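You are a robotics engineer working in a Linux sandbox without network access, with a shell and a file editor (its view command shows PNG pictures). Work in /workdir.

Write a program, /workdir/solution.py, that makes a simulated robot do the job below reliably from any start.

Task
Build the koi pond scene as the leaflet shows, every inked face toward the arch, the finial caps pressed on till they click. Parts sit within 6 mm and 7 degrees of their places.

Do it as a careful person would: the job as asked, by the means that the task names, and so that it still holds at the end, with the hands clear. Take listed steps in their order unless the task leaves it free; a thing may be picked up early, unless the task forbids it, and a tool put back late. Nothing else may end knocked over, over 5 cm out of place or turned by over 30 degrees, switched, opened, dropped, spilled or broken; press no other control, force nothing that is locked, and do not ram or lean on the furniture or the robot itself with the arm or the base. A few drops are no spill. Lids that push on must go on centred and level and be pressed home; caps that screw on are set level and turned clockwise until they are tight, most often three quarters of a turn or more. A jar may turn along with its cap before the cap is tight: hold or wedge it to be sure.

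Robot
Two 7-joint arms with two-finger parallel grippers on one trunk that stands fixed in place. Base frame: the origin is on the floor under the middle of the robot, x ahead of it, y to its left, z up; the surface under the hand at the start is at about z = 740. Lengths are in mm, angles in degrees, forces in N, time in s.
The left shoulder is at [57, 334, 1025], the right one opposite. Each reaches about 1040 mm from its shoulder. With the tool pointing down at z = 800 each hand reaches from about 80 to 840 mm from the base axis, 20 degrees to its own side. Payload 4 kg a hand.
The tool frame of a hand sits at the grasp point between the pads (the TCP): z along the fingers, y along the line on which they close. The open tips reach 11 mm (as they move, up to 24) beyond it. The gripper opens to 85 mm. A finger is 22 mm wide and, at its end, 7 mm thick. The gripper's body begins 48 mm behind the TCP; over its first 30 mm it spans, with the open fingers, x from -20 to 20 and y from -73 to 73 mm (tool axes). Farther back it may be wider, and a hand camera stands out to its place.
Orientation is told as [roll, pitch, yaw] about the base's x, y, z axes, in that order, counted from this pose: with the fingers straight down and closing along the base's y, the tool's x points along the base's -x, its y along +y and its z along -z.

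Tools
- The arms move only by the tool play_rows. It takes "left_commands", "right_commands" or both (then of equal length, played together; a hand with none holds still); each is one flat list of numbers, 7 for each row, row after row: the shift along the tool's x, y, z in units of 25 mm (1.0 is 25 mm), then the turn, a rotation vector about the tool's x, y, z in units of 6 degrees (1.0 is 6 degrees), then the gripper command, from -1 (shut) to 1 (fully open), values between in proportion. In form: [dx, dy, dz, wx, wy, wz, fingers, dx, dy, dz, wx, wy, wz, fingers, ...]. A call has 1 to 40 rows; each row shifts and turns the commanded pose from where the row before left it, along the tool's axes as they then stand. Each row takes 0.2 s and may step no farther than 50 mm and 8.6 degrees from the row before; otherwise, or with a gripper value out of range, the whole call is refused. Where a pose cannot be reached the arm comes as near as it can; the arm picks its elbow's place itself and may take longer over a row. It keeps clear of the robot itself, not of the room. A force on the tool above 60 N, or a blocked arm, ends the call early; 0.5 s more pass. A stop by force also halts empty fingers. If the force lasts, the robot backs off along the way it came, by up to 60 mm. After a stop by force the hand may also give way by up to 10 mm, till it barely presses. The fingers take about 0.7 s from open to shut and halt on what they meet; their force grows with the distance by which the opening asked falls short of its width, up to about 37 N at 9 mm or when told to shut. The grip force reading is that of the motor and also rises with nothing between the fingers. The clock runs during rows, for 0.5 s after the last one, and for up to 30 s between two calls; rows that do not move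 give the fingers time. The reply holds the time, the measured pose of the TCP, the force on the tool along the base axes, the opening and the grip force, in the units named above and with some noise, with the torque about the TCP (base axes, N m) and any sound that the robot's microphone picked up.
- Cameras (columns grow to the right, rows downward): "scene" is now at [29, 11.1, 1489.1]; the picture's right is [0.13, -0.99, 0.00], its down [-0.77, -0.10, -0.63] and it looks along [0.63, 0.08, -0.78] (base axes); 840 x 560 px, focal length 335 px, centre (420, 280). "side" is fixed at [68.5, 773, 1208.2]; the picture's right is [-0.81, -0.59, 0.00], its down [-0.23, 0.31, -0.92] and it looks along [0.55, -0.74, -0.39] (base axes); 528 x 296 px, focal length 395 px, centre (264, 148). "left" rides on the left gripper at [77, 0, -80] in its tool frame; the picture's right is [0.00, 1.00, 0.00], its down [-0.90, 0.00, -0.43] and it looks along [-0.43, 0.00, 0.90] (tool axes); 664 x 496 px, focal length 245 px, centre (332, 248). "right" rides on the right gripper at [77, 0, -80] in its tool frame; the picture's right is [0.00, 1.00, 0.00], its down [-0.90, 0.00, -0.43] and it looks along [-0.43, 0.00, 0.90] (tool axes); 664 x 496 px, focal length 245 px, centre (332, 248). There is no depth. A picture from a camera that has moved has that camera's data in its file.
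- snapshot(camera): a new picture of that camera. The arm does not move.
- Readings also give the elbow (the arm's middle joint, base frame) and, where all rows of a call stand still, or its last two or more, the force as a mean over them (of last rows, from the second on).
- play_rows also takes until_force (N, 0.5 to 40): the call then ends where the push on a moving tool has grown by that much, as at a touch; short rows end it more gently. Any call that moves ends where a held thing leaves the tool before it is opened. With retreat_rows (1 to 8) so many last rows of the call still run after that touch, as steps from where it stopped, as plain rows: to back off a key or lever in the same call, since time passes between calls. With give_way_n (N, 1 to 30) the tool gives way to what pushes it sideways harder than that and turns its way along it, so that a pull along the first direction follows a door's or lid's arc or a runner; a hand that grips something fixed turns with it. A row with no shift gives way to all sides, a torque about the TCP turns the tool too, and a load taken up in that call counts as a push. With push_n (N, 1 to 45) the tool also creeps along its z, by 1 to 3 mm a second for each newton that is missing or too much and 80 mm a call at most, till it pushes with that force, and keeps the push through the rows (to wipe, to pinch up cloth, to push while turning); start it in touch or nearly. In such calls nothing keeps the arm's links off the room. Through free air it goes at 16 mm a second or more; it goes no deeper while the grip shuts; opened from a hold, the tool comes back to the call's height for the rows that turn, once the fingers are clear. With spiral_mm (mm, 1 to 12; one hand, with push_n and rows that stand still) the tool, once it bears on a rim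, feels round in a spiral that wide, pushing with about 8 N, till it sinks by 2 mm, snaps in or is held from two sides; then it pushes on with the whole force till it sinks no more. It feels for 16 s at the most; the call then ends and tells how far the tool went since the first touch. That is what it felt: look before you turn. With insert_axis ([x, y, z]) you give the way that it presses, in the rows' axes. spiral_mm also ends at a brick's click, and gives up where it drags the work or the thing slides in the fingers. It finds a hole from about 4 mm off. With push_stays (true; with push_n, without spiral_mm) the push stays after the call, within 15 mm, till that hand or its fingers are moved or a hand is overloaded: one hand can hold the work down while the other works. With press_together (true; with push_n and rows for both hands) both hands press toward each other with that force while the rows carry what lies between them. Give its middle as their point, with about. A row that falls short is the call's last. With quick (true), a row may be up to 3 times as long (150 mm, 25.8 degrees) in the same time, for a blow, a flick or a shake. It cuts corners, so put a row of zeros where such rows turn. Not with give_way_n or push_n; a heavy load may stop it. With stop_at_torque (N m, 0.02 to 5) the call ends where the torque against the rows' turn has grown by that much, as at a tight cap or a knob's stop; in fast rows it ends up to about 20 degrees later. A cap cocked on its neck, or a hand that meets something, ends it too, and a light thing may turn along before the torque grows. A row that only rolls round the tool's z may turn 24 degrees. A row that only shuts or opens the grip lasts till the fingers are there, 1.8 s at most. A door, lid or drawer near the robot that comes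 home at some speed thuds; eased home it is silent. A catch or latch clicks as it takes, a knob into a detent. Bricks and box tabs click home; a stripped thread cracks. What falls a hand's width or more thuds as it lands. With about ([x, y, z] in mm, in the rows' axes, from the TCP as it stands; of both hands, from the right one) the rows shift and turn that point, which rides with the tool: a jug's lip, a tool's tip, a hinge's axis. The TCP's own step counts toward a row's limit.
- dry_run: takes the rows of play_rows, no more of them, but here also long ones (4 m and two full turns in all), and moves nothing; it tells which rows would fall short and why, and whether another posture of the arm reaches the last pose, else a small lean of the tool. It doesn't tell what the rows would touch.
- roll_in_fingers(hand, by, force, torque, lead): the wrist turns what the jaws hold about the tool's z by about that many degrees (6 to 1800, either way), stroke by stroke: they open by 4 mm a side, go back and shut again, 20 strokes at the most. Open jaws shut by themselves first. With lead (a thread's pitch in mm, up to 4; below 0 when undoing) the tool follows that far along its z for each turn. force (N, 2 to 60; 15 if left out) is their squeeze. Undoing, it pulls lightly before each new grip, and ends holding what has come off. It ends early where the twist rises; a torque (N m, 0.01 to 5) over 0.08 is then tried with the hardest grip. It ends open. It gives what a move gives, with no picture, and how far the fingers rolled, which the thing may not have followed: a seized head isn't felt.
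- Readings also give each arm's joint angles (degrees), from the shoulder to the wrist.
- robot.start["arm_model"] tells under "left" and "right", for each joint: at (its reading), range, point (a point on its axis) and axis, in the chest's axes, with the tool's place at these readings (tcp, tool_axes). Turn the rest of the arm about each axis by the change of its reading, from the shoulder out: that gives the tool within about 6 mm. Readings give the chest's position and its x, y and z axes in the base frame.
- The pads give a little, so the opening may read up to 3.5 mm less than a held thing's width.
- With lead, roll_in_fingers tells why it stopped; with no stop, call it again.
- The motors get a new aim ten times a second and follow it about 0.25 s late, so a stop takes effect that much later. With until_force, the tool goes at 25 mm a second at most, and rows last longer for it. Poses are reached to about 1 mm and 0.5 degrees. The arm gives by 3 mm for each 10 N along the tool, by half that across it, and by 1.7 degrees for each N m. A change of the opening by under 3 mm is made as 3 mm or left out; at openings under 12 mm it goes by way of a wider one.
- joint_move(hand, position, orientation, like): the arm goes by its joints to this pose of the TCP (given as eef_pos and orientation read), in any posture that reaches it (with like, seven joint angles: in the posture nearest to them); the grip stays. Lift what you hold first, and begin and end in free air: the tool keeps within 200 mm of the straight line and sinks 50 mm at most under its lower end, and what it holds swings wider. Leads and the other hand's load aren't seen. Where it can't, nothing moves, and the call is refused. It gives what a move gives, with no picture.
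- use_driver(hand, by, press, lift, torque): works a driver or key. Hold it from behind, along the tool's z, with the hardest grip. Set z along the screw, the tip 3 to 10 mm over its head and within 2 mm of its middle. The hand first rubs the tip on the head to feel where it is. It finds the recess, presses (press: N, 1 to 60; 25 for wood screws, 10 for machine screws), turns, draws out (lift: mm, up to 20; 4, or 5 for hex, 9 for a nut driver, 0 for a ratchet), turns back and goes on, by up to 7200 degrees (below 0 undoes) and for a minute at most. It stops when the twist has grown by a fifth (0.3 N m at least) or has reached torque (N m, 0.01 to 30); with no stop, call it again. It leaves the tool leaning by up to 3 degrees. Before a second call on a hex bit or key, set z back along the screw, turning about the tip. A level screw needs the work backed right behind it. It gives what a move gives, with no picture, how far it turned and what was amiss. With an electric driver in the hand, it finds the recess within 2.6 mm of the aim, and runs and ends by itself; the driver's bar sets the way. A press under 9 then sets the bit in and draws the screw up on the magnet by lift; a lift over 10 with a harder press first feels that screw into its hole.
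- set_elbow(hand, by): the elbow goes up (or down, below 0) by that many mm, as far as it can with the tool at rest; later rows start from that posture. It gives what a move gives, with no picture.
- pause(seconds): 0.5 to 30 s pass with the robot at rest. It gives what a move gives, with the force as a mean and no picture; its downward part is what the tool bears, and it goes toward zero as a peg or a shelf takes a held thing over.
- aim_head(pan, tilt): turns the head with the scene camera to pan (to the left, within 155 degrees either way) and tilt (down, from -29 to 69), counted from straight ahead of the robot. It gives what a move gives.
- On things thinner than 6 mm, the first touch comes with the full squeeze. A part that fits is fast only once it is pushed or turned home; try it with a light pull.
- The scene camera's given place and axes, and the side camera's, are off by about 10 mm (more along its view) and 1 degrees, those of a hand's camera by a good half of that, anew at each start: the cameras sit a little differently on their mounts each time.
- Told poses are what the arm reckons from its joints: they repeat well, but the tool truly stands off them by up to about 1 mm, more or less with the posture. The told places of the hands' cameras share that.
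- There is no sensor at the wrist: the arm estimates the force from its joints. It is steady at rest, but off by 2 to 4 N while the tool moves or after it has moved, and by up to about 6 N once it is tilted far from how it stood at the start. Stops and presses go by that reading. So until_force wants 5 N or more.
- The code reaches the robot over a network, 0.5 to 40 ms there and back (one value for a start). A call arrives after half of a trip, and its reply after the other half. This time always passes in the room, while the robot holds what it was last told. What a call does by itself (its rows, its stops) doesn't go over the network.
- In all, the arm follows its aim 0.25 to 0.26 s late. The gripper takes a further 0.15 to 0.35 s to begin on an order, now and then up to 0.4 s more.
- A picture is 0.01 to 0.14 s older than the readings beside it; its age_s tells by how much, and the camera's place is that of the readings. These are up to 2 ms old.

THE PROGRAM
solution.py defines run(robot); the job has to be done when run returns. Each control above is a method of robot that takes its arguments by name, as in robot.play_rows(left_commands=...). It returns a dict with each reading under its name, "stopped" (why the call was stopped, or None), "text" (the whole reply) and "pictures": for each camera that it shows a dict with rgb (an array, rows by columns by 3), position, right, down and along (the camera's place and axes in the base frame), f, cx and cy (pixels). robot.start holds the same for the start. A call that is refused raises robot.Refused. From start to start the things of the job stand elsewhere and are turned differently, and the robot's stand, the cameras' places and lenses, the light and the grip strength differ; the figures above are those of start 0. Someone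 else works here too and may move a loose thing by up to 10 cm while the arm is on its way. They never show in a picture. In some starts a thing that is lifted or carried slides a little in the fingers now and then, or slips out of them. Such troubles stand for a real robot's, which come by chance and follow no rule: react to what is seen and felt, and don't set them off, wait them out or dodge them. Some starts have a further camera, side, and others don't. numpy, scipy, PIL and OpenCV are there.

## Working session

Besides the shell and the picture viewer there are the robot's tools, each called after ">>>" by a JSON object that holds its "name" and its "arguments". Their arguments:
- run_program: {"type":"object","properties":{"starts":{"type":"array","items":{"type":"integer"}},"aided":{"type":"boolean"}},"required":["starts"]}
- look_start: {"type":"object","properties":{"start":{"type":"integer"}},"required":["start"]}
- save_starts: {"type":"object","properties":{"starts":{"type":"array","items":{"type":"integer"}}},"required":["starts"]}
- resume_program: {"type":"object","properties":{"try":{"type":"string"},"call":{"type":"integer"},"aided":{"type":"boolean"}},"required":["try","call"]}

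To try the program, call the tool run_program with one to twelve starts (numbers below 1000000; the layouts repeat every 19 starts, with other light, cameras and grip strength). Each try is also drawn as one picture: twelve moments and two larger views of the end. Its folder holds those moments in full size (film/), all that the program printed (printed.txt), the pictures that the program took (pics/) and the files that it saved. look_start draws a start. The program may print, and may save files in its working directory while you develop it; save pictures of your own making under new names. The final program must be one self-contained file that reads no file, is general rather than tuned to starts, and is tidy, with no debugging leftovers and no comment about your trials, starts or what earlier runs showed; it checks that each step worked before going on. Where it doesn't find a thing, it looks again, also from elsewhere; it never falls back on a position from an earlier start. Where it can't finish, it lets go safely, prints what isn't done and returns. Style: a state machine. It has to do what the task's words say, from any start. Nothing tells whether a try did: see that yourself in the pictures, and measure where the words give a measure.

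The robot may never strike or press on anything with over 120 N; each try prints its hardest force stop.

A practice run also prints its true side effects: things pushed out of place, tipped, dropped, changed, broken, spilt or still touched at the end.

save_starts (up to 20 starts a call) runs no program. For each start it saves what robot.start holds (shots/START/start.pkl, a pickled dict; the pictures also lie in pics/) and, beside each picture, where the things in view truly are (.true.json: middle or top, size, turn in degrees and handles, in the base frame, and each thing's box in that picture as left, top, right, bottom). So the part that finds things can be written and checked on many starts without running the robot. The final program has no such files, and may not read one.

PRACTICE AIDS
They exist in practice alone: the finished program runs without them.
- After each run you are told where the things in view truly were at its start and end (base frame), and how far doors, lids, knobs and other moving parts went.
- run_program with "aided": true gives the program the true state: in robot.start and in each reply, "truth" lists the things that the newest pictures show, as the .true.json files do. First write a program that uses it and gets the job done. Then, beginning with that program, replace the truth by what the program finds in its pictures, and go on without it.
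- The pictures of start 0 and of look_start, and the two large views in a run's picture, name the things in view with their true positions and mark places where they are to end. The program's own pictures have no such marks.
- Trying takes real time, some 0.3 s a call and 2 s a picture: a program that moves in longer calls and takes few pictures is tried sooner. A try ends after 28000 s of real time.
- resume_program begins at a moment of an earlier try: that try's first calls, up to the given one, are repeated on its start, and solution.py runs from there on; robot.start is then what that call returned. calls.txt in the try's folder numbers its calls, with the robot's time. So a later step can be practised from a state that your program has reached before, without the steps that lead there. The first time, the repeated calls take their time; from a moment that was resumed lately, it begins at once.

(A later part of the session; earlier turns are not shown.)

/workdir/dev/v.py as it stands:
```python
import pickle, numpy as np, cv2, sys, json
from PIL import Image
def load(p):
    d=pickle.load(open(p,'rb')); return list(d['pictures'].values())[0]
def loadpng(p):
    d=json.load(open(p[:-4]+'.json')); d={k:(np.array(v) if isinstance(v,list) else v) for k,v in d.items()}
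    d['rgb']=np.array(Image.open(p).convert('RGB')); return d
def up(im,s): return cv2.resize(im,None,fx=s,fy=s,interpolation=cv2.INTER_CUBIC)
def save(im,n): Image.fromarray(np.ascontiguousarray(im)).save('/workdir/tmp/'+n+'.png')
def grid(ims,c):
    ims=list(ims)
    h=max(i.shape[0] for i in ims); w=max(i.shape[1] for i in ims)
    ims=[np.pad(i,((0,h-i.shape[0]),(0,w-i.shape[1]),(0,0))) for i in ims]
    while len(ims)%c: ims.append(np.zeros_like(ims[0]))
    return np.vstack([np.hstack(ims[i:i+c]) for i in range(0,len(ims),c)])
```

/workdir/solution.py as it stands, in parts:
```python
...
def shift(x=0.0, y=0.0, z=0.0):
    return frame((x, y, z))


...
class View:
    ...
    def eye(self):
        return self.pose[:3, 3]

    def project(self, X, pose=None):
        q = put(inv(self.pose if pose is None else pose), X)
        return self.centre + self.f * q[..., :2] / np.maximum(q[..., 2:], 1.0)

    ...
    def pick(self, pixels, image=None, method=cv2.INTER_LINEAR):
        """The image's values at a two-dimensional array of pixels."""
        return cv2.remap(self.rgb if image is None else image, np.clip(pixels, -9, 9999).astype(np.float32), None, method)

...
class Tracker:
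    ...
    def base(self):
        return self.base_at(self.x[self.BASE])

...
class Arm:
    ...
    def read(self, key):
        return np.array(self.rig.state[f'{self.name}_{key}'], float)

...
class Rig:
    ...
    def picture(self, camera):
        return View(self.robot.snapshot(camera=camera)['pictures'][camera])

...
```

>>> {"name": "run_program", "arguments": {"starts": [0,9,12,17]}}

```text
start 0: the program ran to its end; ended at 64 s after 82 calls; force stops 0; side effects: none; picture: runs/008_start0/film.png
truly, at the start (base frame, mm): sky panel middle [700.0, 355.0, 822.0], turned -90.0 degrees; reed cutout middle [700.0, -75.0, 813.0], turned -90.0 degrees; reed cutout middle [700.0, -235.0, 813.0], turned -90.0 degrees; wave panel middle [640.0, 355.0, 794.0], turned -90.0 degrees; koi cutout middle [625.0, -235.0, 801.0], turned -90.0 degrees; koi cutout middle [625.0, -65.0, 801.0], turned -90.0 degrees; wave panel middle [580.0, 355.0, 786.0], turned -90.0 degrees; koi cutout middle [625.0, -150.0, 792.0], turned -90.0 degrees; koi cutout middle [550.0, -235.0, 792.0], turned -90.0 degrees; wave panel middle [520.0, 355.0, 778.0], turned -90.0 degrees; lily cutout middle [550.0, -70.0, 782.0], turned -90.0 degrees; lily cutout middle [550.0, -150.0, 782.0], turned -90.0 degrees; pebble panel middle [460.0, 355.0, 771.0], turned -90.0 degrees; arch post middle [700.0, -128.0, 829.0], turned -90.0 degrees; arch post middle [700.0, -182.0, 829.0], turned -90.0 degrees; arch beam middle [468.0, 100.0, 757.0], turned -90.0 degrees
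truly, at the end (base frame, mm): sky panel middle [700.0, 355.0, 822.0], turned -90.0 degrees; reed cutout middle [700.0, -75.0, 813.0], turned -90.0 degrees; reed cutout middle [700.0, -235.0, 813.0], turned -90.0 degrees; wave panel middle [640.0, 355.0, 794.0], turned -90.0 degrees; koi cutout middle [625.0, -235.0, 801.0], turned -90.0 degrees; koi cutout middle [625.0, -65.0, 801.0], turned -90.0 degrees; wave panel middle [580.0, 355.0, 786.0], turned -90.0 degrees; koi cutout middle [625.0, -150.0, 792.0], turned -90.0 degrees; koi cutout middle [550.0, -235.0, 792.0], turned -90.0 degrees; wave panel middle [520.0, 355.0, 778.0], turned -90.0 degrees; lily cutout middle [550.0, -70.0, 782.0], turned -90.0 degrees; lily cutout middle [550.0, -150.0, 782.0], turned -90.0 degrees; pebble panel middle [460.0, 355.0, 771.0], turned -90.0 degrees; arch post middle [700.0, -128.0, 829.0], turned -90.0 degrees; arch post middle [700.0, -182.0, 829.0], turned -90.0 degrees; arch beam middle [468.0, 100.0, 757.0], turned -90.0 degrees
 [-0.11 -0.03  0.19] rem [-0.    0.    0.01  0.    0.   -0.  ] [ -3.  55. -62.  68.  47.  82. 127.]
True (230, 30, -20) left t 42.1 277 0.06 [615.55  99.34 768.96  -0.14] err [ 0.99 -3.02  2.55] rem [ 0.05 -0.26  0.04 -0.01 -0.01 -0.01] [-13.  40. -54. 125. 109.  35.  77.]
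True (200, 45, -60) left t 44.8 260 0.04 [615.47  99.42 768.84  -0.13] err [0.63 0.11 1.62] rem [-0.07  0.05  0.09 -0.02  0.02  0.01] [-26.  70. -84.  92.  71.  64. 176.]
cannot 190 75 -90 61.82510559052264
True (170, 100, 90) left t 49.5 284 0.07 [615.31  99.67 768.71  -0.11] err [-0.6  -0.33  1.29] rem [0.07 0.   0.05 0.02 0.01 0.02] [-36.  71. -72.  80.  18.  52.  75.]
True (190, 65, 90) left t 51.2 292 0.07 [615.2   99.89 768.62  -0.1 ] err [-0.92 -0.09  0.99] rem [-0.12  0.03  0.09  0.04  0.01 -0.  ] [ -8.  54. -53.  70.  30.  65.  52.]
True (190, 75, 45) left t 53.0 291 0.06 [615.24  99.9  768.51  -0.1 ] err [-0.63  0.36  0.73] rem [-0.07  0.16 -0.08  0.04  0.01  0.01] [ -3.  64. -56.  56.  39.  81.  95.]
True (250, 35, 15) left t 55.0 275 0.07 [615.21  99.99 768.38  -0.09] err [ 0.71 -0.46  1.27] rem [ 0.22  0.09 -0.02  0.01  0.03 -0.03] [ 13.  41. -46. 105.  74.  58.  65.]
cannot (-155, 255, 0)
True (-95, 255, 10) left t 57.4 214 0.07 [615.26  99.86 768.42  -0.09] err [ 2.06 -0.06  1.2 ] rem [ 0.19  0.12 -0.02  0.02  0.    0.02] [-41.  26. -45. 139. 119.  19.  68.]
True (-35, 255, 20) left t 58.6 209 0.07 [615.25  99.88 768.45  -0.1 ] err [ 0.93 -0.2   0.56] rem [-0.01 -0.05 -0.09  0.03  0.01 -0.03] [-28.  24. -29. 129.  90.   9.  95.]
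True (25, 255, 30) left t 59.8 153 0.04 [615.29  99.76 768.38  -0.09] err [ 1.07 -0.42  0.7 ] rem [ 0.49  0.01 -0.01  0.01 -0.    0.01] [-33.  31. -40. 118.  70.  19. 118.]
True (85, 255, 60) left t 61.0 101 0.06 [615.3   99.59 768.49  -0.08] err [ 0.91 -0.75  0.83] rem [ 0.43 -0.03 -0.07  0.    0.   -0.  ] [-33.  30. -40. 114.  71.  17. 118.]
True (-35, 255, 30) left t 62.8 259 0.05 [615.38  99.49 768.35  -0.08] err [0.26 0.01 0.98] rem [ 0.25  0.25  0.11  0.02 -0.03  0.02] [-64.  24. -80. 111.  33.  53. 152.]
[-0.28  1.05 -1.25  0.12  0.1   0.17  0.06  0.01 -0.21 -0.1   0.21  0.28  0.01  0.25  0.25  0.11  0.02 -0.03  0.02] [-2.67  2.17  0.48 -0.08  0.51  0.28 -0.07 -0.02 -0.05 -0.02 -0.04 -0.01 -0.    0.01 -0.27 -0.02 -0.    0.01 -0.01]
[0.22 0.16 0.23 0.02 0.06 0.11 0.04 0.02 0.03 0.03 0.02 0.02 0.12 0.19 0.18 0.22 0.03 0.03 0.03 0.22 0.16 0.25 0.02 0.06 0.11 0.03 0.03 0.02 0.03 0.02 0.02 0.12 0.18 0.16 0.2  0.03 0.03 0.03 0.19
 0.33 0.25 0.03]

start 9: the program ran to its end; ended at 56 s after 73 calls; force stops 0; side effects: none; picture: runs/008_start9/film.png
truly, at the start (base frame, mm): sky panel middle [750.0, 305.0, 822.0], turned -90.0 degrees; reed cutout middle [750.0, -124.0, 813.0], turned -90.0 degrees; reed cutout middle [750.0, -284.0, 813.0], turned -90.0 degrees; wave panel middle [690.0, 305.0, 794.0], turned -90.0 degrees; koi cutout middle [675.0, -285.0, 801.0], turned -90.0 degrees; koi cutout middle [675.0, -115.0, 801.0], turned -90.0 degrees; wave panel middle [630.0, 305.0, 786.0], turned -90.0 degrees; koi cutout middle [675.0, -199.0, 792.0], turned -90.0 degrees; koi cutout middle [600.0, -285.0, 792.0], turned -90.0 degrees; wave panel middle [570.0, 305.0, 778.0], turned -90.0 degrees; lily cutout middle [600.0,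 -120.0, 782.0], turned -90.0 degrees; lily cutout middle [600.0, -200.0, 782.0], turned -90.0 degrees; pebble panel middle [510.0, 305.0, 771.0], turned -90.0 degrees; arch post middle [750.0, -178.0, 829.0], turned -90.0 degrees; arch post middle [750.0, -232.0, 829.0], turned -90.0 degrees; arch beam middle [518.0, 50.0, 757.0], turned -90.0 degrees
truly, at the end (base frame, mm): sky panel middle [750.0, 305.0, 822.0], turned -90.0 degrees; reed cutout middle [750.0, -124.0, 813.0], turned -90.0 degrees; reed cutout middle [750.0, -284.0, 813.0], turned -90.0 degrees; wave panel middle [690.0, 305.0, 794.0], turned -90.0 degrees; koi cutout middle [675.0, -285.0, 801.0], turned -90.0 degrees; koi cutout middle [675.0, -115.0, 801.0], turned -90.0 degrees; wave panel middle [630.0, 305.0, 786.0], turned -90.0 degrees; koi cutout middle [675.0, -199.0, 792.0], turned -90.0 degrees; koi cutout middle [600.0, -285.0, 792.0], turned -90.0 degrees; wave panel middle [570.0, 305.0, 778.0], turned -90.0 degrees; lily cutout middle [600.0, -120.0, 782.0], turned -90.0 degrees; lily cutout middle [600.0, -200.0, 782.0], turned -90.0 degrees; pebble panel middle [510.0, 305.0, 771.0], turned -90.0 degrees; arch post middle [750.0, -178.0, 829.0], turned -90.0 degrees; arch post middle [750.0, -232.0, 829.0], turned -90.0 degrees; arch beam middle [518.0, 50.0, 757.0], turned -90.0 degrees
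.02  0.01 -0.    0.    0.  ] [ 20.  52. -16.  48.  13.  81. 148.]
True (230, 30, -20) left t 32.4 244 0.07 [664.76  50.48 767.95   0.08] err [-0.49 -0.42 -0.7 ] rem [-0.07 -0.04 -0.03 -0.   -0.03 -0.01] [ 35.  33.  10. 114.  38.  -2. 134.]
True (200, 45, -60) left t 36.0 264 0.06 [664.93  50.07 767.43   0.05] err [-0.31  1.02 -0.91] rem [-0.09  0.04  0.02 -0.01  0.01 -0.02] [ -14.   86. -106.   78.   91.   87.  176.]
cannot 190 75 -90 -3.366696781847054
True (170, 100, 90) left t 41.5 273 0.06 [665.41  49.49 767.81  -0.01] err [-0.43 -0.26 -0.87] rem [-0.13 -0.02 -0.05 -0.02  0.   -0.  ] [ -25.   94. -109.   67.   63.   73.   50.]
True (190, 65, 90) left t 43.1 289 0.09 [665.34  49.6  767.81  -0.01] err [-0.36 -0.12 -1.08] rem [-0.08 -0.07 -0.07  0.    0.01 -0.01] [ -3.  76. -93.  51.  71.  89.  40.]
True (190, 75, 45) left t 44.9 281 0.07 [665.28  49.7  767.91  -0.  ] err [-0.79 -0.6  -1.06] rem [-0.38 -0.49 -0.13 -0.03  0.02 -0.12] [  7.  80. -91.  31.  74. 100.  95.]
True (250, 35, 15) left t 47.0 264 0.09 [665.28  49.74 767.93   0.02] err [-0.23 -0.13 -0.83] rem [ 0.07 -0.24  0.03 -0.03 -0.02 -0.  ] [  7.  69. -82.  90.  96.  93.  70.]
cannot (-155, 255, 0)
True (-95, 255, 10) left t 49.2 178 0.09 [665.26  49.7  767.74  -0.01] err [-0.6  -0.49 -0.67] rem [-0.22 -0.25  0.15 -0.01 -0.03 -0.05] [-45.  70. -95. 130. 102.  79.  90.]
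True (-35, 255, 20) left t 50.2 205 0.09 [665.24  49.73 767.74  -0.02] err [-0.45 -0.26 -1.17] rem [-0.14 -0.08 -0.24  0.01 -0.01 -0.02] [-43.  70. -94. 119. 100.  78. 100.]
True (25, 255, 30) left t 51.2 160 0.07 [665.25  49.69 767.69  -0.02] err [-0.25 -0.12 -1.32] rem [ 0.    0.1  -0.26  0.01 -0.01  0.  ] [-40.  71. -93. 108.  99.  76. 109.]
True (85, 255, 60) left t 53.0 102 0.21 [665.65  49.1  767.25  -0.01] err [-0.45 -0.67 -1.13] rem [-0.28 -0.16 -0.43 -0.03 -0.04  0.  ] [-40.  70. -94. 104. 102.  75. 110.]
True (-35, 255, 30) left t 54.6 230 0.11 [665.63  49.07 767.06  -0.02] err [-0.21 -0.76 -0.5 ] rem [-0.2  -0.37  0.1  -0.09 -0.04 -0.02] [ -44.   59. -107.  103.   70.   91.  115.]
[-6.29 -0.81 -4.32  0.19 -0.56 -0.11  0.05  0.07  0.05 -0.01 -0.01 -0.03  0.01 -0.2  -0.37  0.1  -0.09 -0.04 -0.02] [-7.75  7.4   7.81 -0.22 -0.11 -0.32 -0.14 -0.05 -0.   -0.06 -0.03  0.02  0.02  0.06  0.04  0.17  0.02 -0.04  0.01]
[0.23 0.17 0.23 0.03 0.06 0.11 0.04 0.02 0.02 0.02 0.02 0.02 0.12 0.19 0.18 0.21 0.03 0.03 0.03 0.31 0.33 0.36 0.04 0.06 0.11 0.04 0.04 0.03 0.06 0.04 0.04 0.12 0.19 0.2  0.2  0.03 0.03 0.03 0.24
 0.46 0.3  0.05]

start 12: the program ran to its end; ended at 58 s after 63 calls; force stops 0; side effects: none; picture: runs/008_start12/film.png
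truly, at the start (base frame, mm): sky panel middle [550.0, 305.0, 822.0], turned -90.0 degrees; reed cutout middle [550.0, -124.0, 813.0], turned -90.0 degrees; reed cutout middle [550.0, -284.0, 813.0], turned -90.0 degrees; wave panel middle [490.0, 305.0, 794.0], turned -90.0 degrees; koi cutout middle [475.0, -285.0, 801.0], turned -90.0 degrees; koi cutout middle [475.0, -115.0, 801.0], turned -90.0 degrees; wave panel middle [430.0, 305.0, 786.0], turned -90.0 degrees; koi cutout middle [475.0, -200.0, 792.0], turned -90.0 degrees; koi cutout middle [400.0, -285.0, 792.0], turned -90.0 degrees; wave panel middle [370.0, 305.0, 778.0], turned -90.0 degrees; lily cutout middle [400.0, -120.0, 782.0], turned -90.0 degrees; lily cutout middle [400.0, -200.0, 782.0], turned -90.0 degrees; pebble panel middle [310.0, 305.0, 771.0], turned -90.0 degrees; arch post middle [550.0, -178.0, 829.0], turned -90.0 degrees; arch post middle [550.0, -232.0, 829.0], turned -90.0 degrees; arch beam middle [318.0, 50.0, 757.0], turned -90.0 degrees
truly, at the end (base frame, mm): sky panel middle [550.0, 305.0, 822.0], turned -90.0 degrees; reed cutout middle [550.0, -124.0, 813.0], turned -90.0 degrees; reed cutout middle [550.0, -284.0, 813.0], turned -90.0 degrees; wave panel middle [490.0, 305.0, 794.0], turned -90.0 degrees; koi cutout middle [475.0, -285.0, 801.0], turned -90.0 degrees; koi cutout middle [475.0, -115.0, 801.0], turned -90.0 degrees; wave panel middle [430.0, 305.0, 786.0], turned -90.0 degrees; koi cutout middle [475.0, -200.0, 792.0], turned -90.0 degrees; koi cutout middle [400.0, -285.0, 792.0], turned -90.0 degrees; wave panel middle [370.0, 305.0, 778.0], turned -90.0 degrees; lily cutout middle [400.0, -120.0, 782.0], turned -90.0 degrees; lily cutout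 middle [400.0, -200.0, 782.0], turned -90.0 degrees; pebble panel middle [310.0, 305.0, 771.0], turned -90.0 degrees; arch post middle [550.0, -178.0, 829.0], turned -90.0 degrees; arch post middle [550.0, -232.0, 829.0], turned -90.0 degrees; arch beam middle [318.0, 50.0, 757.0], turned -90.0 degrees
ue (85, -200, 60) right t 31.5 155 0.05 [464.58  50.24 768.98   0.09] err [-0.14  0.28 -0.69] rem [ 0.06 -0.02 -0.28 -0.01  0.01 -0.01] [ 88.  68. 114. 126. 101. -74.  46.]
True (85, -310, 60) right t 32.7 33 0.06 [464.58  50.24 768.99   0.1 ] err [-0.1   0.33 -0.57] rem [ 0.02 -0.02 -0.22 -0.02  0.01  0.  ] [ 74.  60. 114. 133. 100. -73.  70.]
True (10, -250, 30) right t 34.3 255 0.07 [464.56  50.25 768.97   0.08] err [ 0.04  0.3  -0.32] rem [ 0.14 -0.04  0.    0.01  0.01 -0.01] [ 92.  57. 130. 123. 128. -88.  47.]
True (260, 65, 0) left t 38.6 276 0.07 [464.41  50.42 768.97   0.11] err [ 0.03 -0.21  0.05] rem [ 0.   -0.01 -0.    0.    0.   -0.  ] [ 22.  30. -23.  93.  12.  60. 132.]
cannot 230 30 -20 -10.243930835959532
True (200, 45, -60) left t 41.6 267 0.05 [464.29  50.58 768.95   0.13] err [-1.17 -1.22 -0.21] rem [-0.01 -0.07 -0.11 -0.01 -0.   -0.01] [-10.  35. -50. 118.  41.  25. 175.]
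True (190, 75, -90) left t 43.4 281 0.06 [464.5   50.34 768.81   0.1 ] err [-1.02 -0.1   0.39] rem [-0.04  0.24 -0.01 -0.01  0.   -0.01] [  7.  63. -72.  80.  59.  89. 175.]
True (170, 100, 90) left t 48.4 292 0.07 [464.51  50.43 768.65   0.09] err [-1.07 -1.05  1.07] rem [-0.15 -0.07  0.22  0.02  0.01  0.03] [-39.  56. -65. 112.  -0.  27.  83.]
True (190, 65, 90) left t 50.0 293 0.09 [464.39  50.6  768.62   0.11] err [-1.22 -0.93  0.38] rem [ 0.11 -0.02  0.32  0.02  0.01  0.01] [  2.  34. -36.  98.  10.  45.  51.]
True (190, 75, 45) left t 51.9 295 0.05 [464.42  50.6  768.58   0.1 ] err [-1.41 -0.84 -0.09] rem [-0.13  0.04 -0.1   0.03  0.01 -0.03] [  2.  46. -44.  88.  24.  59.  86.]
True (250, 35, 15) left t 53.9 279 0.05 [464.41  50.64 768.51   0.1 ] err [-0.7  -0.29 -0.54] rem [ 0.26 -0.21 -0.11  0.    0.05 -0.03] [ 43.  31. -30. 115.  60.  53.  51.]
cannot (-155, 255, 0)
cannot (-95, 255, 10)
cannot (-35, 255, 20)
cannot (25, 255, 30)
cannot (85, 255, 60)
True (-35, 255, 30) left t 57.0 269 0.04 [464.5   50.62 768.57   0.07] err [-0.85 -0.84 -0.26] rem [-0.3  -0.09  0.03 -0.01 -0.03 -0.05] [ 20. -16.  10. 131.   7.  49. 166.]
[-1.81  1.22  1.41 -0.31  0.02  0.13  0.05  0.05 -0.08 -0.   -0.08  0.08  0.   -0.3  -0.09  0.03 -0.01 -0.03 -0.05] [-4.46  3.19  1.94 -0.61 -0.3  -0.01  0.04  0.04 -0.06  0.   -0.02  0.    0.    0.03  0.08 -0.01  0.02  0.02 -0.01]
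[0.22 0.15 0.25 0.03 0.06 0.11 0.04 0.03 0.03 0.04 0.03 0.03 0.12 0.19 0.19 0.22 0.03 0.03 0.03 0.2  0.14 0.23 0.02 0.06 0.11 0.03 0.02 0.02 0.02 0.02 0.02 0.12 0.19 0.18 0.2  0.03 0.03 0.03 0.19
 0.24 0.22 0.04]

start 17: the program ran to its end; ended at 53 s after 64 calls; force stops 0; side effects: none; picture: runs/008_start17/film.png
truly, at the start (base frame, mm): sky panel middle [600.0, 205.0, 822.0], turned -90.0 degrees; reed cutout middle [600.0, -224.0, 813.0], turned -90.0 degrees; reed cutout middle [600.0, -384.0, 813.0], turned -90.0 degrees; wave panel middle [540.0, 205.0, 794.0], turned -90.0 degrees; koi cutout middle [525.0, -385.0, 801.0], turned -90.0 degrees; koi cutout middle [525.0, -215.0, 801.0], turned -90.0 degrees; wave panel middle [480.0, 205.0, 786.0], turned -90.0 degrees; koi cutout middle [525.0, -300.0, 792.0], turned -90.0 degrees; koi cutout middle [450.0, -385.0, 792.0], turned -90.0 degrees; wave panel middle [420.0, 205.0, 778.0], turned -90.0 degrees; lily cutout middle [450.0, -220.0, 782.0], turned -90.0 degrees; lily cutout middle [450.0, -300.0, 782.0], turned -90.0 degrees; pebble panel middle [360.0, 205.0, 771.0], turned -90.0 degrees; arch post middle [600.0, -278.0, 829.0], turned -90.0 degrees; arch post middle [600.0, -332.0, 829.0], turned -90.0 degrees; arch beam middle [366.0, -84.0, 757.0], turned 91.0 degrees
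truly, at the end (base frame, mm): sky panel middle [600.0, 205.0, 822.0], turned -90.0 degrees; reed cutout middle [600.0, -224.0, 813.0], turned -90.0 degrees; reed cutout middle [600.0, -384.0, 813.0], turned -90.0 degrees; wave panel middle [540.0, 205.0, 794.0], turned -90.0 degrees; koi cutout middle [525.0, -385.0, 801.0], turned -90.0 degrees; koi cutout middle [525.0, -215.0, 801.0], turned -90.0 degrees; wave panel middle [480.0, 205.0, 786.0], turned -90.0 degrees; koi cutout middle [525.0, -300.0, 792.0], turned -90.0 degrees; koi cutout middle [450.0, -385.0, 792.0], turned -90.0 degrees; wave panel middle [420.0, 205.0, 778.0], turned -90.0 degrees; lily cutout middle [450.0, -220.0, 782.0], turned -90.0 degrees; lily cutout middle [450.0, -300.0, 782.0], turned -90.0 degrees; pebble panel middle [360.0, 205.0, 771.0], turned -90.0 degrees; arch post middle [600.0, -278.0, 829.0], turned -90.0 degrees; arch post middle [600.0, -332.0, 829.0], turned -90.0 degrees; arch beam middle [366.0, -84.0, 757.0], turned 91.0 degrees
 47.  71. 117. 127. -88.  96. -97.]
True (10, -250, 30) right t 23.8 264 0.06 [515.39 -50.01 768.53  -0.08] err [ 0.46 -0.48  0.6 ] rem [ 0.12 -0.16  0.21  0.02 -0.05 -0.02] [  64.   60.  129.  121.  -58.   97. -110.]
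True (260, 65, 0) left t 28.2 295 0.11 [515.27 -49.84 768.56  -0.06] err [ 0.37  0.38 -0.25] rem [ 0.02 -0.   -0.01  0.    0.    0.  ] [ 31.  43. -21.  69.  15.  71. 128.]
True (230, 30, -20) left t 31.9 295 0.05 [515.2  -49.74 768.54  -0.04] err [ 0.83 -0.22  0.41] rem [ 0.01 -0.06 -0.04 -0.    0.    0.  ] [ 22.  38. -46. 122.  97.  45.  61.]
True (200, 45, -60) left t 34.4 281 0.04 [514.9  -49.16 768.51   0.01] err [-0.02 -0.04 -0.35] rem [ 0.04 -0.09  0.11  0.    0.03 -0.01] [ -6.  58. -73. 100.  69.  52. 152.]
cannot 190 75 -90 58.043212683718934
True (170, 100, 90) left t 39.2 293 0.08 [515.13 -49.43 768.72  -0.04] err [-0.53 -0.35 -0.28] rem [-0.21  0.06  0.06 -0.01 -0.01 -0.01] [-24.  61. -65. 100.  10.  26.  67.]
True (190, 65, 90) left t 41.6 297 0.08 [515.14 -49.47 768.64  -0.04] err [-0.29 -0.01 -0.37] rem [ 0.05  0.13 -0.12  0.   -0.01  0.01] [ 13.  46. -38.  78.  18.  54.  41.]
True (190, 75, 45) left t 44.2 295 0.04 [515.2  -49.57 768.58  -0.05] err [-0.24 -0.01 -0.4 ] rem [ 0.04  0.17 -0.12  0.01 -0.02  0.02] [ 14.  57. -46.  65.  28.  71.  82.]
True (250, 35, 15) left t 46.9 296 0.05 [515.15 -49.58 768.38  -0.03] err [0.2  0.51 0.47] rem [ 0.37  0.41  0.21 -0.01 -0.03  0.02] [ 35.  49. -51.  92.  70.  75.  55.]
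cannot (-155, 255, 0)
cannot (-95, 255, 10)
cannot (-35, 255, 20)
True (25, 255, 30) left t 49.2 152 0.1 [515.09 -49.5  768.26  -0.01] err [-0.09 -0.8   0.11] rem [ 0.01 -0.7   0.21 -0.06 -0.01 -0.07] [-18.  29. -57. 130.  86.  38.  75.]
True (85, 255, 60) left t 50.4 79 0.3 [514.68 -48.73 769.03   0.02] err [-0.09 -0.01  0.18] rem [ 0.25 -0.46  0.39 -0.05  0.03 -0.07] [-20.  27. -58. 126.  87.  38.  77.]
True (-35, 255, 30) left t 52.1 279 0.09 [514.78 -48.86 768.82  -0.01] err [-0.22  0.25  0.13] rem [-0.1  -0.21  0.26 -0.03 -0.06 -0.07] [ -51.   24. -101.  120.   40.   61.  111.]
[ 0.84  4.44  3.32  0.36  0.04 -0.19  0.01  0.07 -0.03  0.02  0.06  0.1   0.02 -0.1  -0.21  0.26 -0.03 -0.06 -0.07] [ 3.36  1.03  5.97 -0.14 -0.21 -0.23  0.12  0.03  0.06 -0.05 -0.03 -0.02 -0.   -0.03 -0.11  0.2   0.02 -0.04 -0.02]
[0.22 0.16 0.25 0.03 0.06 0.11 0.04 0.02 0.03 0.03 0.03 0.03 0.12 0.19 0.17 0.22 0.03 0.03 0.03 0.25 0.24 0.3  0.03 0.06 0.12 0.04 0.03 0.03 0.04 0.03 0.03 0.12 0.2  0.21 0.2  0.03 0.03 0.03 0.22
 0.32 0.28 0.04]
```

```bash
cd /workdir; for s in 0 9 12 17; do echo == $s; grep -v '^\[' runs/008_start$s/printed.txt | head -19 | sed 's/ err .* rem / /' | cut -c1-150; done; cat > dev/logv.py <<'E'
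import pickle, cv2, numpy as np, glob
def readlog(run):
    out=[]
    with open(glob.glob('/workdir/runs/%s/log.pkl'%run)[0],'rb') as f:
        while True:
            try: out.append(pickle.load(f))
            except Exception: break
    return out
def pic(e):
    p=dict(list(e[2]['pictures'].values())[0]); p['rgb']=cv2.imdecode(p['rgb'],1); return p
E
cd dev; python -c "
from logv import *
for s in (0,9,12,17):
  for e in readlog('008_start%d'%s):
    if e[0]=='dry_run' and 'short' in e[2]['text']: print(s,e[2]['text'][:300])
print(readlog('008_start0')[0][2]['arm_model']['right'])
"
```

```text
== 0
True True
True
find right t 6.5 272 0.07 [612.63 101.45 766.55  -0.07] [ 0. -0. -0.  0.  0. -0.] [ 26.  31. -26.  63.  13.  89. 131.]
True (260, 65, 0) right t 8.8 274 0.05 [613.12 101.7  766.61  -0.13] [-0.04 -0.03 -0.02 -0.    0.    0.  ] [ 34.  61. -22.  32.  18.  90. 134.]
True (230, 30, 20) right t 10.9 292 0.07 [614.76 102.24 767.18  -0.09] [-0.02  0.06 -0.02  0.01 -0.01 -0.01] [ 53.  37.   7. 104.  56.  14. 100.]
True (200, 45, 60) right t 12.9 270 0.04 [614.83 100.36 768.24  -0.06] [ 0.06 -0.05 -0.06  0.01 -0.02  0.03] [  6.  60. -60.  75.  55.  54. 173.]
cannot 190 75 90 -48.44157857780078
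True (170, 100, -90) right t 17.8 287 0.09 [615.29 100.15 769.3   -0.1 ] [-0.08  0.08 -0.11  0.03 -0.01  0.02] [ -9.  64. -54.  75.  -2.  38.  77.]
True (190, 65, -90) right t 19.5 294 0.08 [615.11 100.25 769.18  -0.09] [ 0.28 -0.02 -0.11  0.01 -0.    0.01] [ 23.  58. -28.  46.  12.  70.  50.]
cannot 190 75 -45 -6.076906562154022
True (250, 35, -15) right t 22.3 287 0.05 [615.06 100.3  769.16  -0.09] [ 0.19  0.12 -0.03  0.01  0.02 -0.  ] [ 47.  50. -21.  72.  51.  63.  80.]
True (-65, -210, 20) right t 24.5 203 0.11 [614.98 100.24 769.29  -0.07] [-0.02  0.29 -0.16  0.    0.02  0.  ] [ 32.  38. -13. 129. 121.  42.  23.]
True (-65, -300, 20) right t 25.7 72 0.11 [614.86 100.19 769.28  -0.05] [-0.14  0.29 -0.1  -0.    0.02  0.02] [ 17.  36. -14. 139. 141.  45.  15.]
True (10, -200, 45) right t 27.3 205 0.07 [614.75 100.22 769.39  -0.05] [ 0.1   0.03 -0.29  0.01  0.03 -0.03] [ 38.  31.   1. 117.  94.  22.  56.]
True (10, -300, 45) right t 28.5 87 0.07 [614.73 100.18 769.32  -0.05] [ 0.03  0.22 -0.01  0.    0.03 -0.01] [ 20.  27.  -4. 126. 124.  19.  38.]
True (85, -200, 60) right t 31.6 173 0.05 [614.76 100.19 769.31  -0.04] [-0.07 -0.24  0.07  0.    0.   -0.02] [ 19.  32. -15.  96.  43.  34. 117.]
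True (85, -310, 60) right t 32.8 52 0.07 [614.65 100.15 769.27  -0.04] [-0.1   0.05  0.21  0.03  0.01  0.01] [  3.  27. -18. 105.  42.  26. 128.]
True (10, -250, 30) right t 34.2 281 0.06 [614.7  100.15 769.24  -0.05] [-0.03 -0.26  0.05  0.01  0.01 -0.01] [  2.  20. -32.  97.  23.  55. 137.]
True (260, 65, 0) left t 39.2 276 0.08 [614.72 100.15 769.21  -0.05] [-0.    0.    0.01  0.    0.   -0.  ] [ -3.  55. -62.  68.  47.  82. 127.]
== 9
True True
False
find right t 7.9 281 0.08 [653.25  57.21 771.09  -0.09] [-0.  0.  0. -0. -0.  0.] [-110.  -58.  -72.   64.  -66.  117. -175.]
cannot 260 65 0 7.705933031850009
True (230, 30, 20) right t 10.2 292 0.07 [661.84  56.04 765.59  -0.01] [ 0.02  0.01  0.08  0.   -0.02  0.01] [ -99.  -82.  -79.  102. -103.   73. -136
True (200, 45, 60) right t 12.8 274 0.04 [664.09  50.91 766.85   0.07] [ 0.    0.07 -0.1   0.01 -0.    0.01] [-125.  -77.  -86.   69.  -98.   93. -106
cannot 190 75 90 -55.874224541046146
cannot 170 100 -90 105.40640508849117
cannot 190 65 -90 25.65964169637118
cannot 190 75 -45 -23.084362691422257
cannot 250 35 -15 134.34835200531563
True (-65, -210, 20) right t 16.0 173 0.1 [663.82  50.58 767.56   0.04] [-0.06  0.12 -0.14  0.02  0.01  0.  ] [-104.  -87.  -83.  126. -119.   66. -12
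True (-65, -300, 20) right t 17.2 49 0.11 [663.85  50.64 767.58   0.06] [-0.04  0.08 -0.11  0.01  0.    0.  ] [-118.  -86.  -83.  132. -125.   78. -10
True (10, -200, 45) right t 19.2 175 0.08 [663.85  50.46 767.65   0.06] [-0.21  0.14 -0.02  0.01 -0.01  0.  ] [-109.  -80.  -79.  113. -105.   68. -13
True (10, -300, 45) right t 20.6 53 0.08 [663.86  50.63 767.75   0.07] [-0.1   0.05 -0.    0.01 -0.01 -0.  ] [-121.  -78.  -80.  119. -110.   75. -114
True (85, -200, 60) right t 22.2 146 0.08 [664.22  51.04 767.71   0.14] [-0.25 -0.02  0.41  0.03 -0.03  0.05] [-121.  -74.  -78.   90.  -90.   77. -14
True (85, -310, 60) right t 24.2 21 0.07 [664.34  51.31 767.85   0.16] [-0.16 -0.11  0.24  0.   -0.02  0.03] [-131.  -71.  -79.   96.  -92.   79. -130
True (10, -250, 30) right t 25.8 264 0.05 [664.25  51.32 767.85   0.17] [-0.04  0.03  0.18  0.01 -0.04  0.02] [-121.  -63.  -71.   91.  -71.   95. -14
True (260, 65, 0) left t 30.3 271 0.08 [664.21  51.43 767.74   0.18] [-0.01 -0.02  0.01 -0.    0.    0.  ] [ 20.  52. -16.  48.  13.  81. 148.]
== 12
True True
True
find right t 7.6 296 0.07 [461.16  55.95 768.76   0.13] [-0.  0. -0. -0. -0.  0.] [ 26.  31. -26.  63.  13.  89. 131.]
True (260, 65, 0) right t 9.5 268 0.07 [460.9   55.22 768.55   0.05] [-0.01  0.02 -0.09 -0.01  0.   -0.  ] [ 32.  39. -25.  77.  17.  68. 121.]
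True (230, 30, 20) right t 12.1 257 0.06 [463.9   54.8  766.68   0.08] [-0.    0.04  0.    0.    0.   -0.  ] [ 80.  28.  24. 127.  90.  11.  50.]
True (200, 45, 60) right t 14.2 278 0.05 [464.39  50.92 768.94   0.18] [0.03 0.01 0.11 0.04 0.01 0.01] [ 66.  35.  40. 110. 124. -37.  70.]
True (190, 75, 90) right t 16.0 276 0.05 [464.49  50.64 769.4    0.14] [0.01 0.07 0.22 0.02 0.   0.04] [ 66.  56.  46.  64. 150. -81.  49.]
True (170, 100, -90) right t 20.9 286 0.08 [464.62  50.54 769.13   0.11] [-0.09 -0.06 -0.03 -0.01  0.01 -0.  ] [ 47.  45.  50. 112.  90. -81. -39.]
True (190, 65, -90) right t 22.6 286 0.09 [464.68  50.32 768.85   0.09] [-0.1  -0.01  0.25 -0.03  0.01  0.  ] [ 72.  48.  64.  90. 120. -72. -85.]
True (190, 75, -45) right t 24.5 289 0.06 [464.64  50.33 768.81   0.09] [ 0.14 -0.03 -0.06 -0.03 -0.    0.02] [ 63.  53.  54.  78. 128. -77. -48.]
True (250, 35, -15) right t 28.7 277 0.05 [464.64  50.21 768.88   0.08] [ 0.12  0.21  0.04  0.01  0.02 -0.  ] [110.  88. 113.  99. 108. -85. -22.]
cannot (-65, -210, 20)
cannot (-65, -300, 20)
cannot (10, -200, 45)
cannot (10, -300, 45)
True (85, -200, 60) right t 31.5 155 0.05 [464.58  50.24 768.98   0.09] [ 0.06 -0.02 -0.28 -0.01  0.01 -0.01] [ 88.  68. 114. 126. 101. -74.  46.]
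True (85, -310, 60) right t 32.7 33 0.06 [464.58  50.24 768.99   0.1 ] [ 0.02 -0.02 -0.22 -0.02  0.01  0.  ] [ 74.  60. 114. 133. 100. -73.  70.]
True (10, -250, 30) right t 34.3 255 0.07 [464.56  50.25 768.97   0.08] [ 0.14 -0.04  0.    0.01  0.01 -0.01] [ 92.  57. 130. 123. 128. -88.  47.]
True (260, 65, 0) left t 38.6 276 0.07 [464.41  50.42 768.97   0.11] [ 0.   -0.01 -0.    0.    0.   -0.  ] [ 22.  30. -23.  93.  12.  60. 132.]
== 17
True True
True
find right t 6.4 285 0.08 [510.83 -53.24 773.56  -0.24] [-0.  0.  0. -0. -0.  0.] [  74.   59.  109.   67.  -65.  118. -176.]
True (260, 65, 0) right t 8.3 282 0.09 [510.85 -53.63 774.1   -0.38] [ 0.03 -0.04 -0.21  0.    0.   -0.  ] [  74.   64.   98.   88.  -64.   98. -163.]
True (230, 30, 20) right t 10.2 294 0.06 [515.67 -53.53 771.34  -0.08] [ 0.01 -0.02  0.05 -0.   -0.01  0.  ] [  95.   72.  105.  139. -100.   72. -108
True (200, 45, 60) right t 12.2 279 0.03 [515.41 -50.14 769.12  -0.16] [-0.05  0.03 -0.   -0.02  0.01  0.07] [ 69.  66.  93. 112. -86.  89. -75.]
True (190, 75, 90) right t 13.8 278 0.06 [514.84 -50.46 768.33  -0.2 ] [-0.12 -0.09  0.23 -0.03  0.01 -0.02] [ 68.  74.  93.  74. -66.  98. -97.]
cannot 170 100 -90 188.46996765934728
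cannot 190 65 -90 196.23172724733877
cannot 190 75 -45 151.17378594571505
True (250, 35, -15) right t 17.5 289 0.06 [514.96 -50.52 768.63  -0.19] [-0.24  0.09  0.04  0.01 -0.   -0.03] [  97.   96.  125.  114.  -82.   95. -17
cannot (-65, -210, 20)
cannot (-65, -300, 20)
cannot (10, -200, 45)
cannot (10, -300, 45)
False (85, -200, 60) right t 20.3 163 0.06 [515.37 -50.17 768.55  -0.1 ] [ 0.06 -0.22 -0.14 -0.03 -0.   -0.01] [  62.   77.  120.  123.  -89.   95. -1
True (85, -310, 60) right t 22.4 35 0.08 [515.35 -50.27 768.52  -0.07] [-0.03 -0.05 -0.07 -0.    0.01  0.  ] [ 47.  71. 117. 127. -88.  96. -97.]
True (10, -250, 30) right t 23.8 264 0.06 [515.39 -50.01 768.53  -0.08] [ 0.12 -0.16  0.21  0.02 -0.05 -0.02] [  64.   60.  129.  121.  -58.   97. -11
True (260, 65, 0) left t 28.2 295 0.11 [515.27 -49.84 768.56  -0.06] [ 0.02 -0.   -0.01  0.    0.    0.  ] [ 31.  43. -21.  69.  15.  71. 128.]
0 left hand would fall short: row 1 (row 1: joint 7 at its end (1 is at the shoulder); short by 43.0 mm and 25.0 degrees; another posture of the arm reaches the last pose)
9 right hand would fall short: row 1 (row 1: joint 6, 7 at its end (1 is at the shoulder); short by 206.0 mm and 0.0 degrees; another posture of the arm reaches the last pose)
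9 right hand would fall short: row 2, 3, 4 (row 2: joint 7 at its end (1 is at the shoulder); short by 4.0 mm and 11.0 degrees; another posture of the arm reaches the last pose)
9 right hand would fall short: row 2, 3, 4 (row 2: joint 7 at its end (1 is at the shoulder); short by 5.0 mm and 16.0 degrees; another posture of the arm reaches the last pose)
9 right hand would fall short: row 2 (row 2: joint 7 at its end (1 is at the shoulder); short by 21.0 mm and 17.0 degrees; another posture of the arm reaches the last pose)
17 right hand would fall short: row 3, 4 (row 3: joint 6, 7 at its end (1 is at the shoulder); short by 9.0 mm and 26.0 degrees; another posture of the arm reaches the last pose)
17 right hand would fall short: row 3, 4 (row 3: joint 6, 7 at its end (1 is at the shoulder); short by 9.0 mm and 36.0 degrees; another posture of the arm reaches the last pose)
17 right hand would fall short: row 3 (row 3: joint 7 at its end (1 is at the shoulder); short by 6.0 mm and 32.0 degrees; another posture of the arm reaches the last pose)
17 left hand would fall short: row 1 (row 1: joint 7 at its end (1 is at the shoulder); short by 8.0 mm and 4.0 degrees; another posture of the arm reaches the last pose)
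{'at': [-5.92, 31.53, -45.09, 74.37, 21.94, 82.83, 142.51], 'range': [[-175.0, 175.0], [-126.0, 126.0], [-175.0, 175.0], [2.0, 145.0], [-175.0, 175.0], [-117.0, 117.0], [-175.0, 175.0]], 'point': [[60.0, -330.0, -128.4], [59.4, -335.3, 0.0], [168.2, -353.0, 179.3], [274.3, -359.5, 361.0], [434.9, -228.7, 337.1], [518.2, -164.5, 323.8], [518.0, -164.6, 156.4]], 'axis': [[0.0, 0.0, 1.0], [0.1031, 0.9947, 0.0], [-0.5201, 0.0539, -0.8524], [-0.5277, 0.7644, 0.3703], [-0.7868, -0.6042, 0.1259], [-0.6091, 0.7931, -0.0004], [0.0006, 0.001, 1.0]], 'slides': [False, False, False, False, False, False, False], 'tcp': [517.9, -164.7, 14.3], 'tool_axes': [[-1.0, -0.0006, 0.0006], [-0.0006, 1.0, -0.001], [-0.0006, -0.001, -1.0]]}
```

```bash
cd /workdir/dev; cat >> logv.py <<'E'
class End(BaseException): pass
class Replay:
    class Refused(Exception): pass
    def __init__(s,run):
        s.log=readlog(run); s.start=s.log[0][2]; s.i=1; s.t=0; s.n=0
    def __getattr__(s,name):
        def f(**kw):
            if s.i>=len(s.log): raise End()
            e=s.log[s.i]; s.i+=1
            if e[0]!=name: print('DIVERGED',s.i,e[0],name); raise End()
            if isinstance(e[2],str): raise s.Refused(e[2])
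            r=dict(e[2]); s.t=r.get('time_s',s.t)
            if name=='snapshot': r['pictures']={kw['camera']:pic(e)}; s.n+=1
            return r
        return f
def replay(run,quiet=True):
    """re-runs the run's own solution.py on its log; gives the namespace and the views"""
    import io,contextlib,os
    ns={}; os.chdir('/workdir/tmp'); exec(open(glob.glob('/workdir/runs/%s/solution.py'%run)[0]).read(),ns)
    views=[]; V=ns['View']; init=V.__init__
    def hook(self,p): init(self,p); views.append(self)
    V.__init__=hook; ns['Rec']=lambda r:r; rigs=[]; G=ns['Rig']; gi=G.__init__
    def ghook(self,r): gi(self,r); rigs.append(self)
    G.__init__=ghook
    with contextlib.redirect_stdout(io.StringIO()) if quiet else contextlib.nullcontext():
        try: ns['run'](Replay(run))
        except End: pass
    os.chdir('/workdir/dev')
    return ns,views,rigs[0]
def ortho(v,T,y0,y1,z0,z1,s,grid=10,x=-1.5):
    ys=y1-np.arange(int((y1-y0)*s))/s; zs=z1-np.arange(int((z1-z0)*s))/s
    Y,Z=np.meshgrid(ys,zs); X=np.stack([Y*0+x,Y,Z],-1)@T[:3,:3].T+T[:3,3]
    im=v.pick(v.project(X),method=cv2.INTER_CUBIC)
    im=np.clip(255*(np.clip(im,0,255)/255)**.7,0,255).astype(np.uint8)
    if grid:
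        for y in range(int(np.ceil(y0/grid))*grid,int(y1)+1,grid):
            for z in range(int(np.ceil(z0/grid))*grid,int(z1)+1,grid):
                cv2.circle(im,(int(round((y1-y)*s)),int(round((z1-z)*s))),2,(0,255,255) if y==0 or z==0 else (255,0,255),-1)
    return im
E
cat > t1.py <<'E'
from logv import *
from v import save,grid
import pickle
ns,V,rig=replay('008_start0'); shift=ns['shift']
print(len(V),[(i,v.eye.round()) for i,v in enumerate(V)])
B=rig.tracker.base@shift(z=-3)
out=[ortho(V[8],B@shift(-65,-335),-35,35,-5,90,9,5),ortho(V[9],B@shift(10,-165),-35,35,-5,90,9,5),ortho(V[7],B@shift(-65,-250),-30,30,-5,90,9,5)]
save(grid(out,3),'a')
out=[ortho(V[10],B@shift(10,-335),-35,35,-5,90,9,5),ortho(V[10],B@shift(10,-250),-35,35,-5,90,9,5),ortho(V[7],B@shift(-65,-170),-30,30,-5,90,9,5)]
save(grid(out,3),'b')
E
python t1.py
```

```text
26 [(0, array([ 378.,   -0., 1150.])), (1, array([ 502.,  101., 1002.])), (2, array([427.,  34., 883.])), (3, array([547., -20., 910.])), (4, array([ 613.,   46., 1008.])), (5, array([612., 151., 997.])), (6, array([418., 151., 915.])), (7, array([ 409., -111.,  842.])), (8, array([ 409., -202.,  843.])), (9, array([ 453., -102.,  896.])), (10, array([ 453., -202.,  896.])), (11, array([ 512., -102.,  963.])), (12, array([ 512., -213.,  963.])), (13, array([ 413., -153., 1053.])), (14, array([ 505.,  101., 1008.])), (15, array([429., 165., 886.])), (16, array([545., 224., 910.])), (17, array([ 616.,  152., 1008.])), (18, array([616.,  45., 996.])), (19, array([583.,  65., 952.])), (20, array([419.,  45., 912.])), (21, array([357., 354., 892.])), (22, array([408., 353., 908.])), (23, array([469., 353., 919.])), (24, array([502., 353., 943.])), (25, array([ 368.,  354., 1051.]))]
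```

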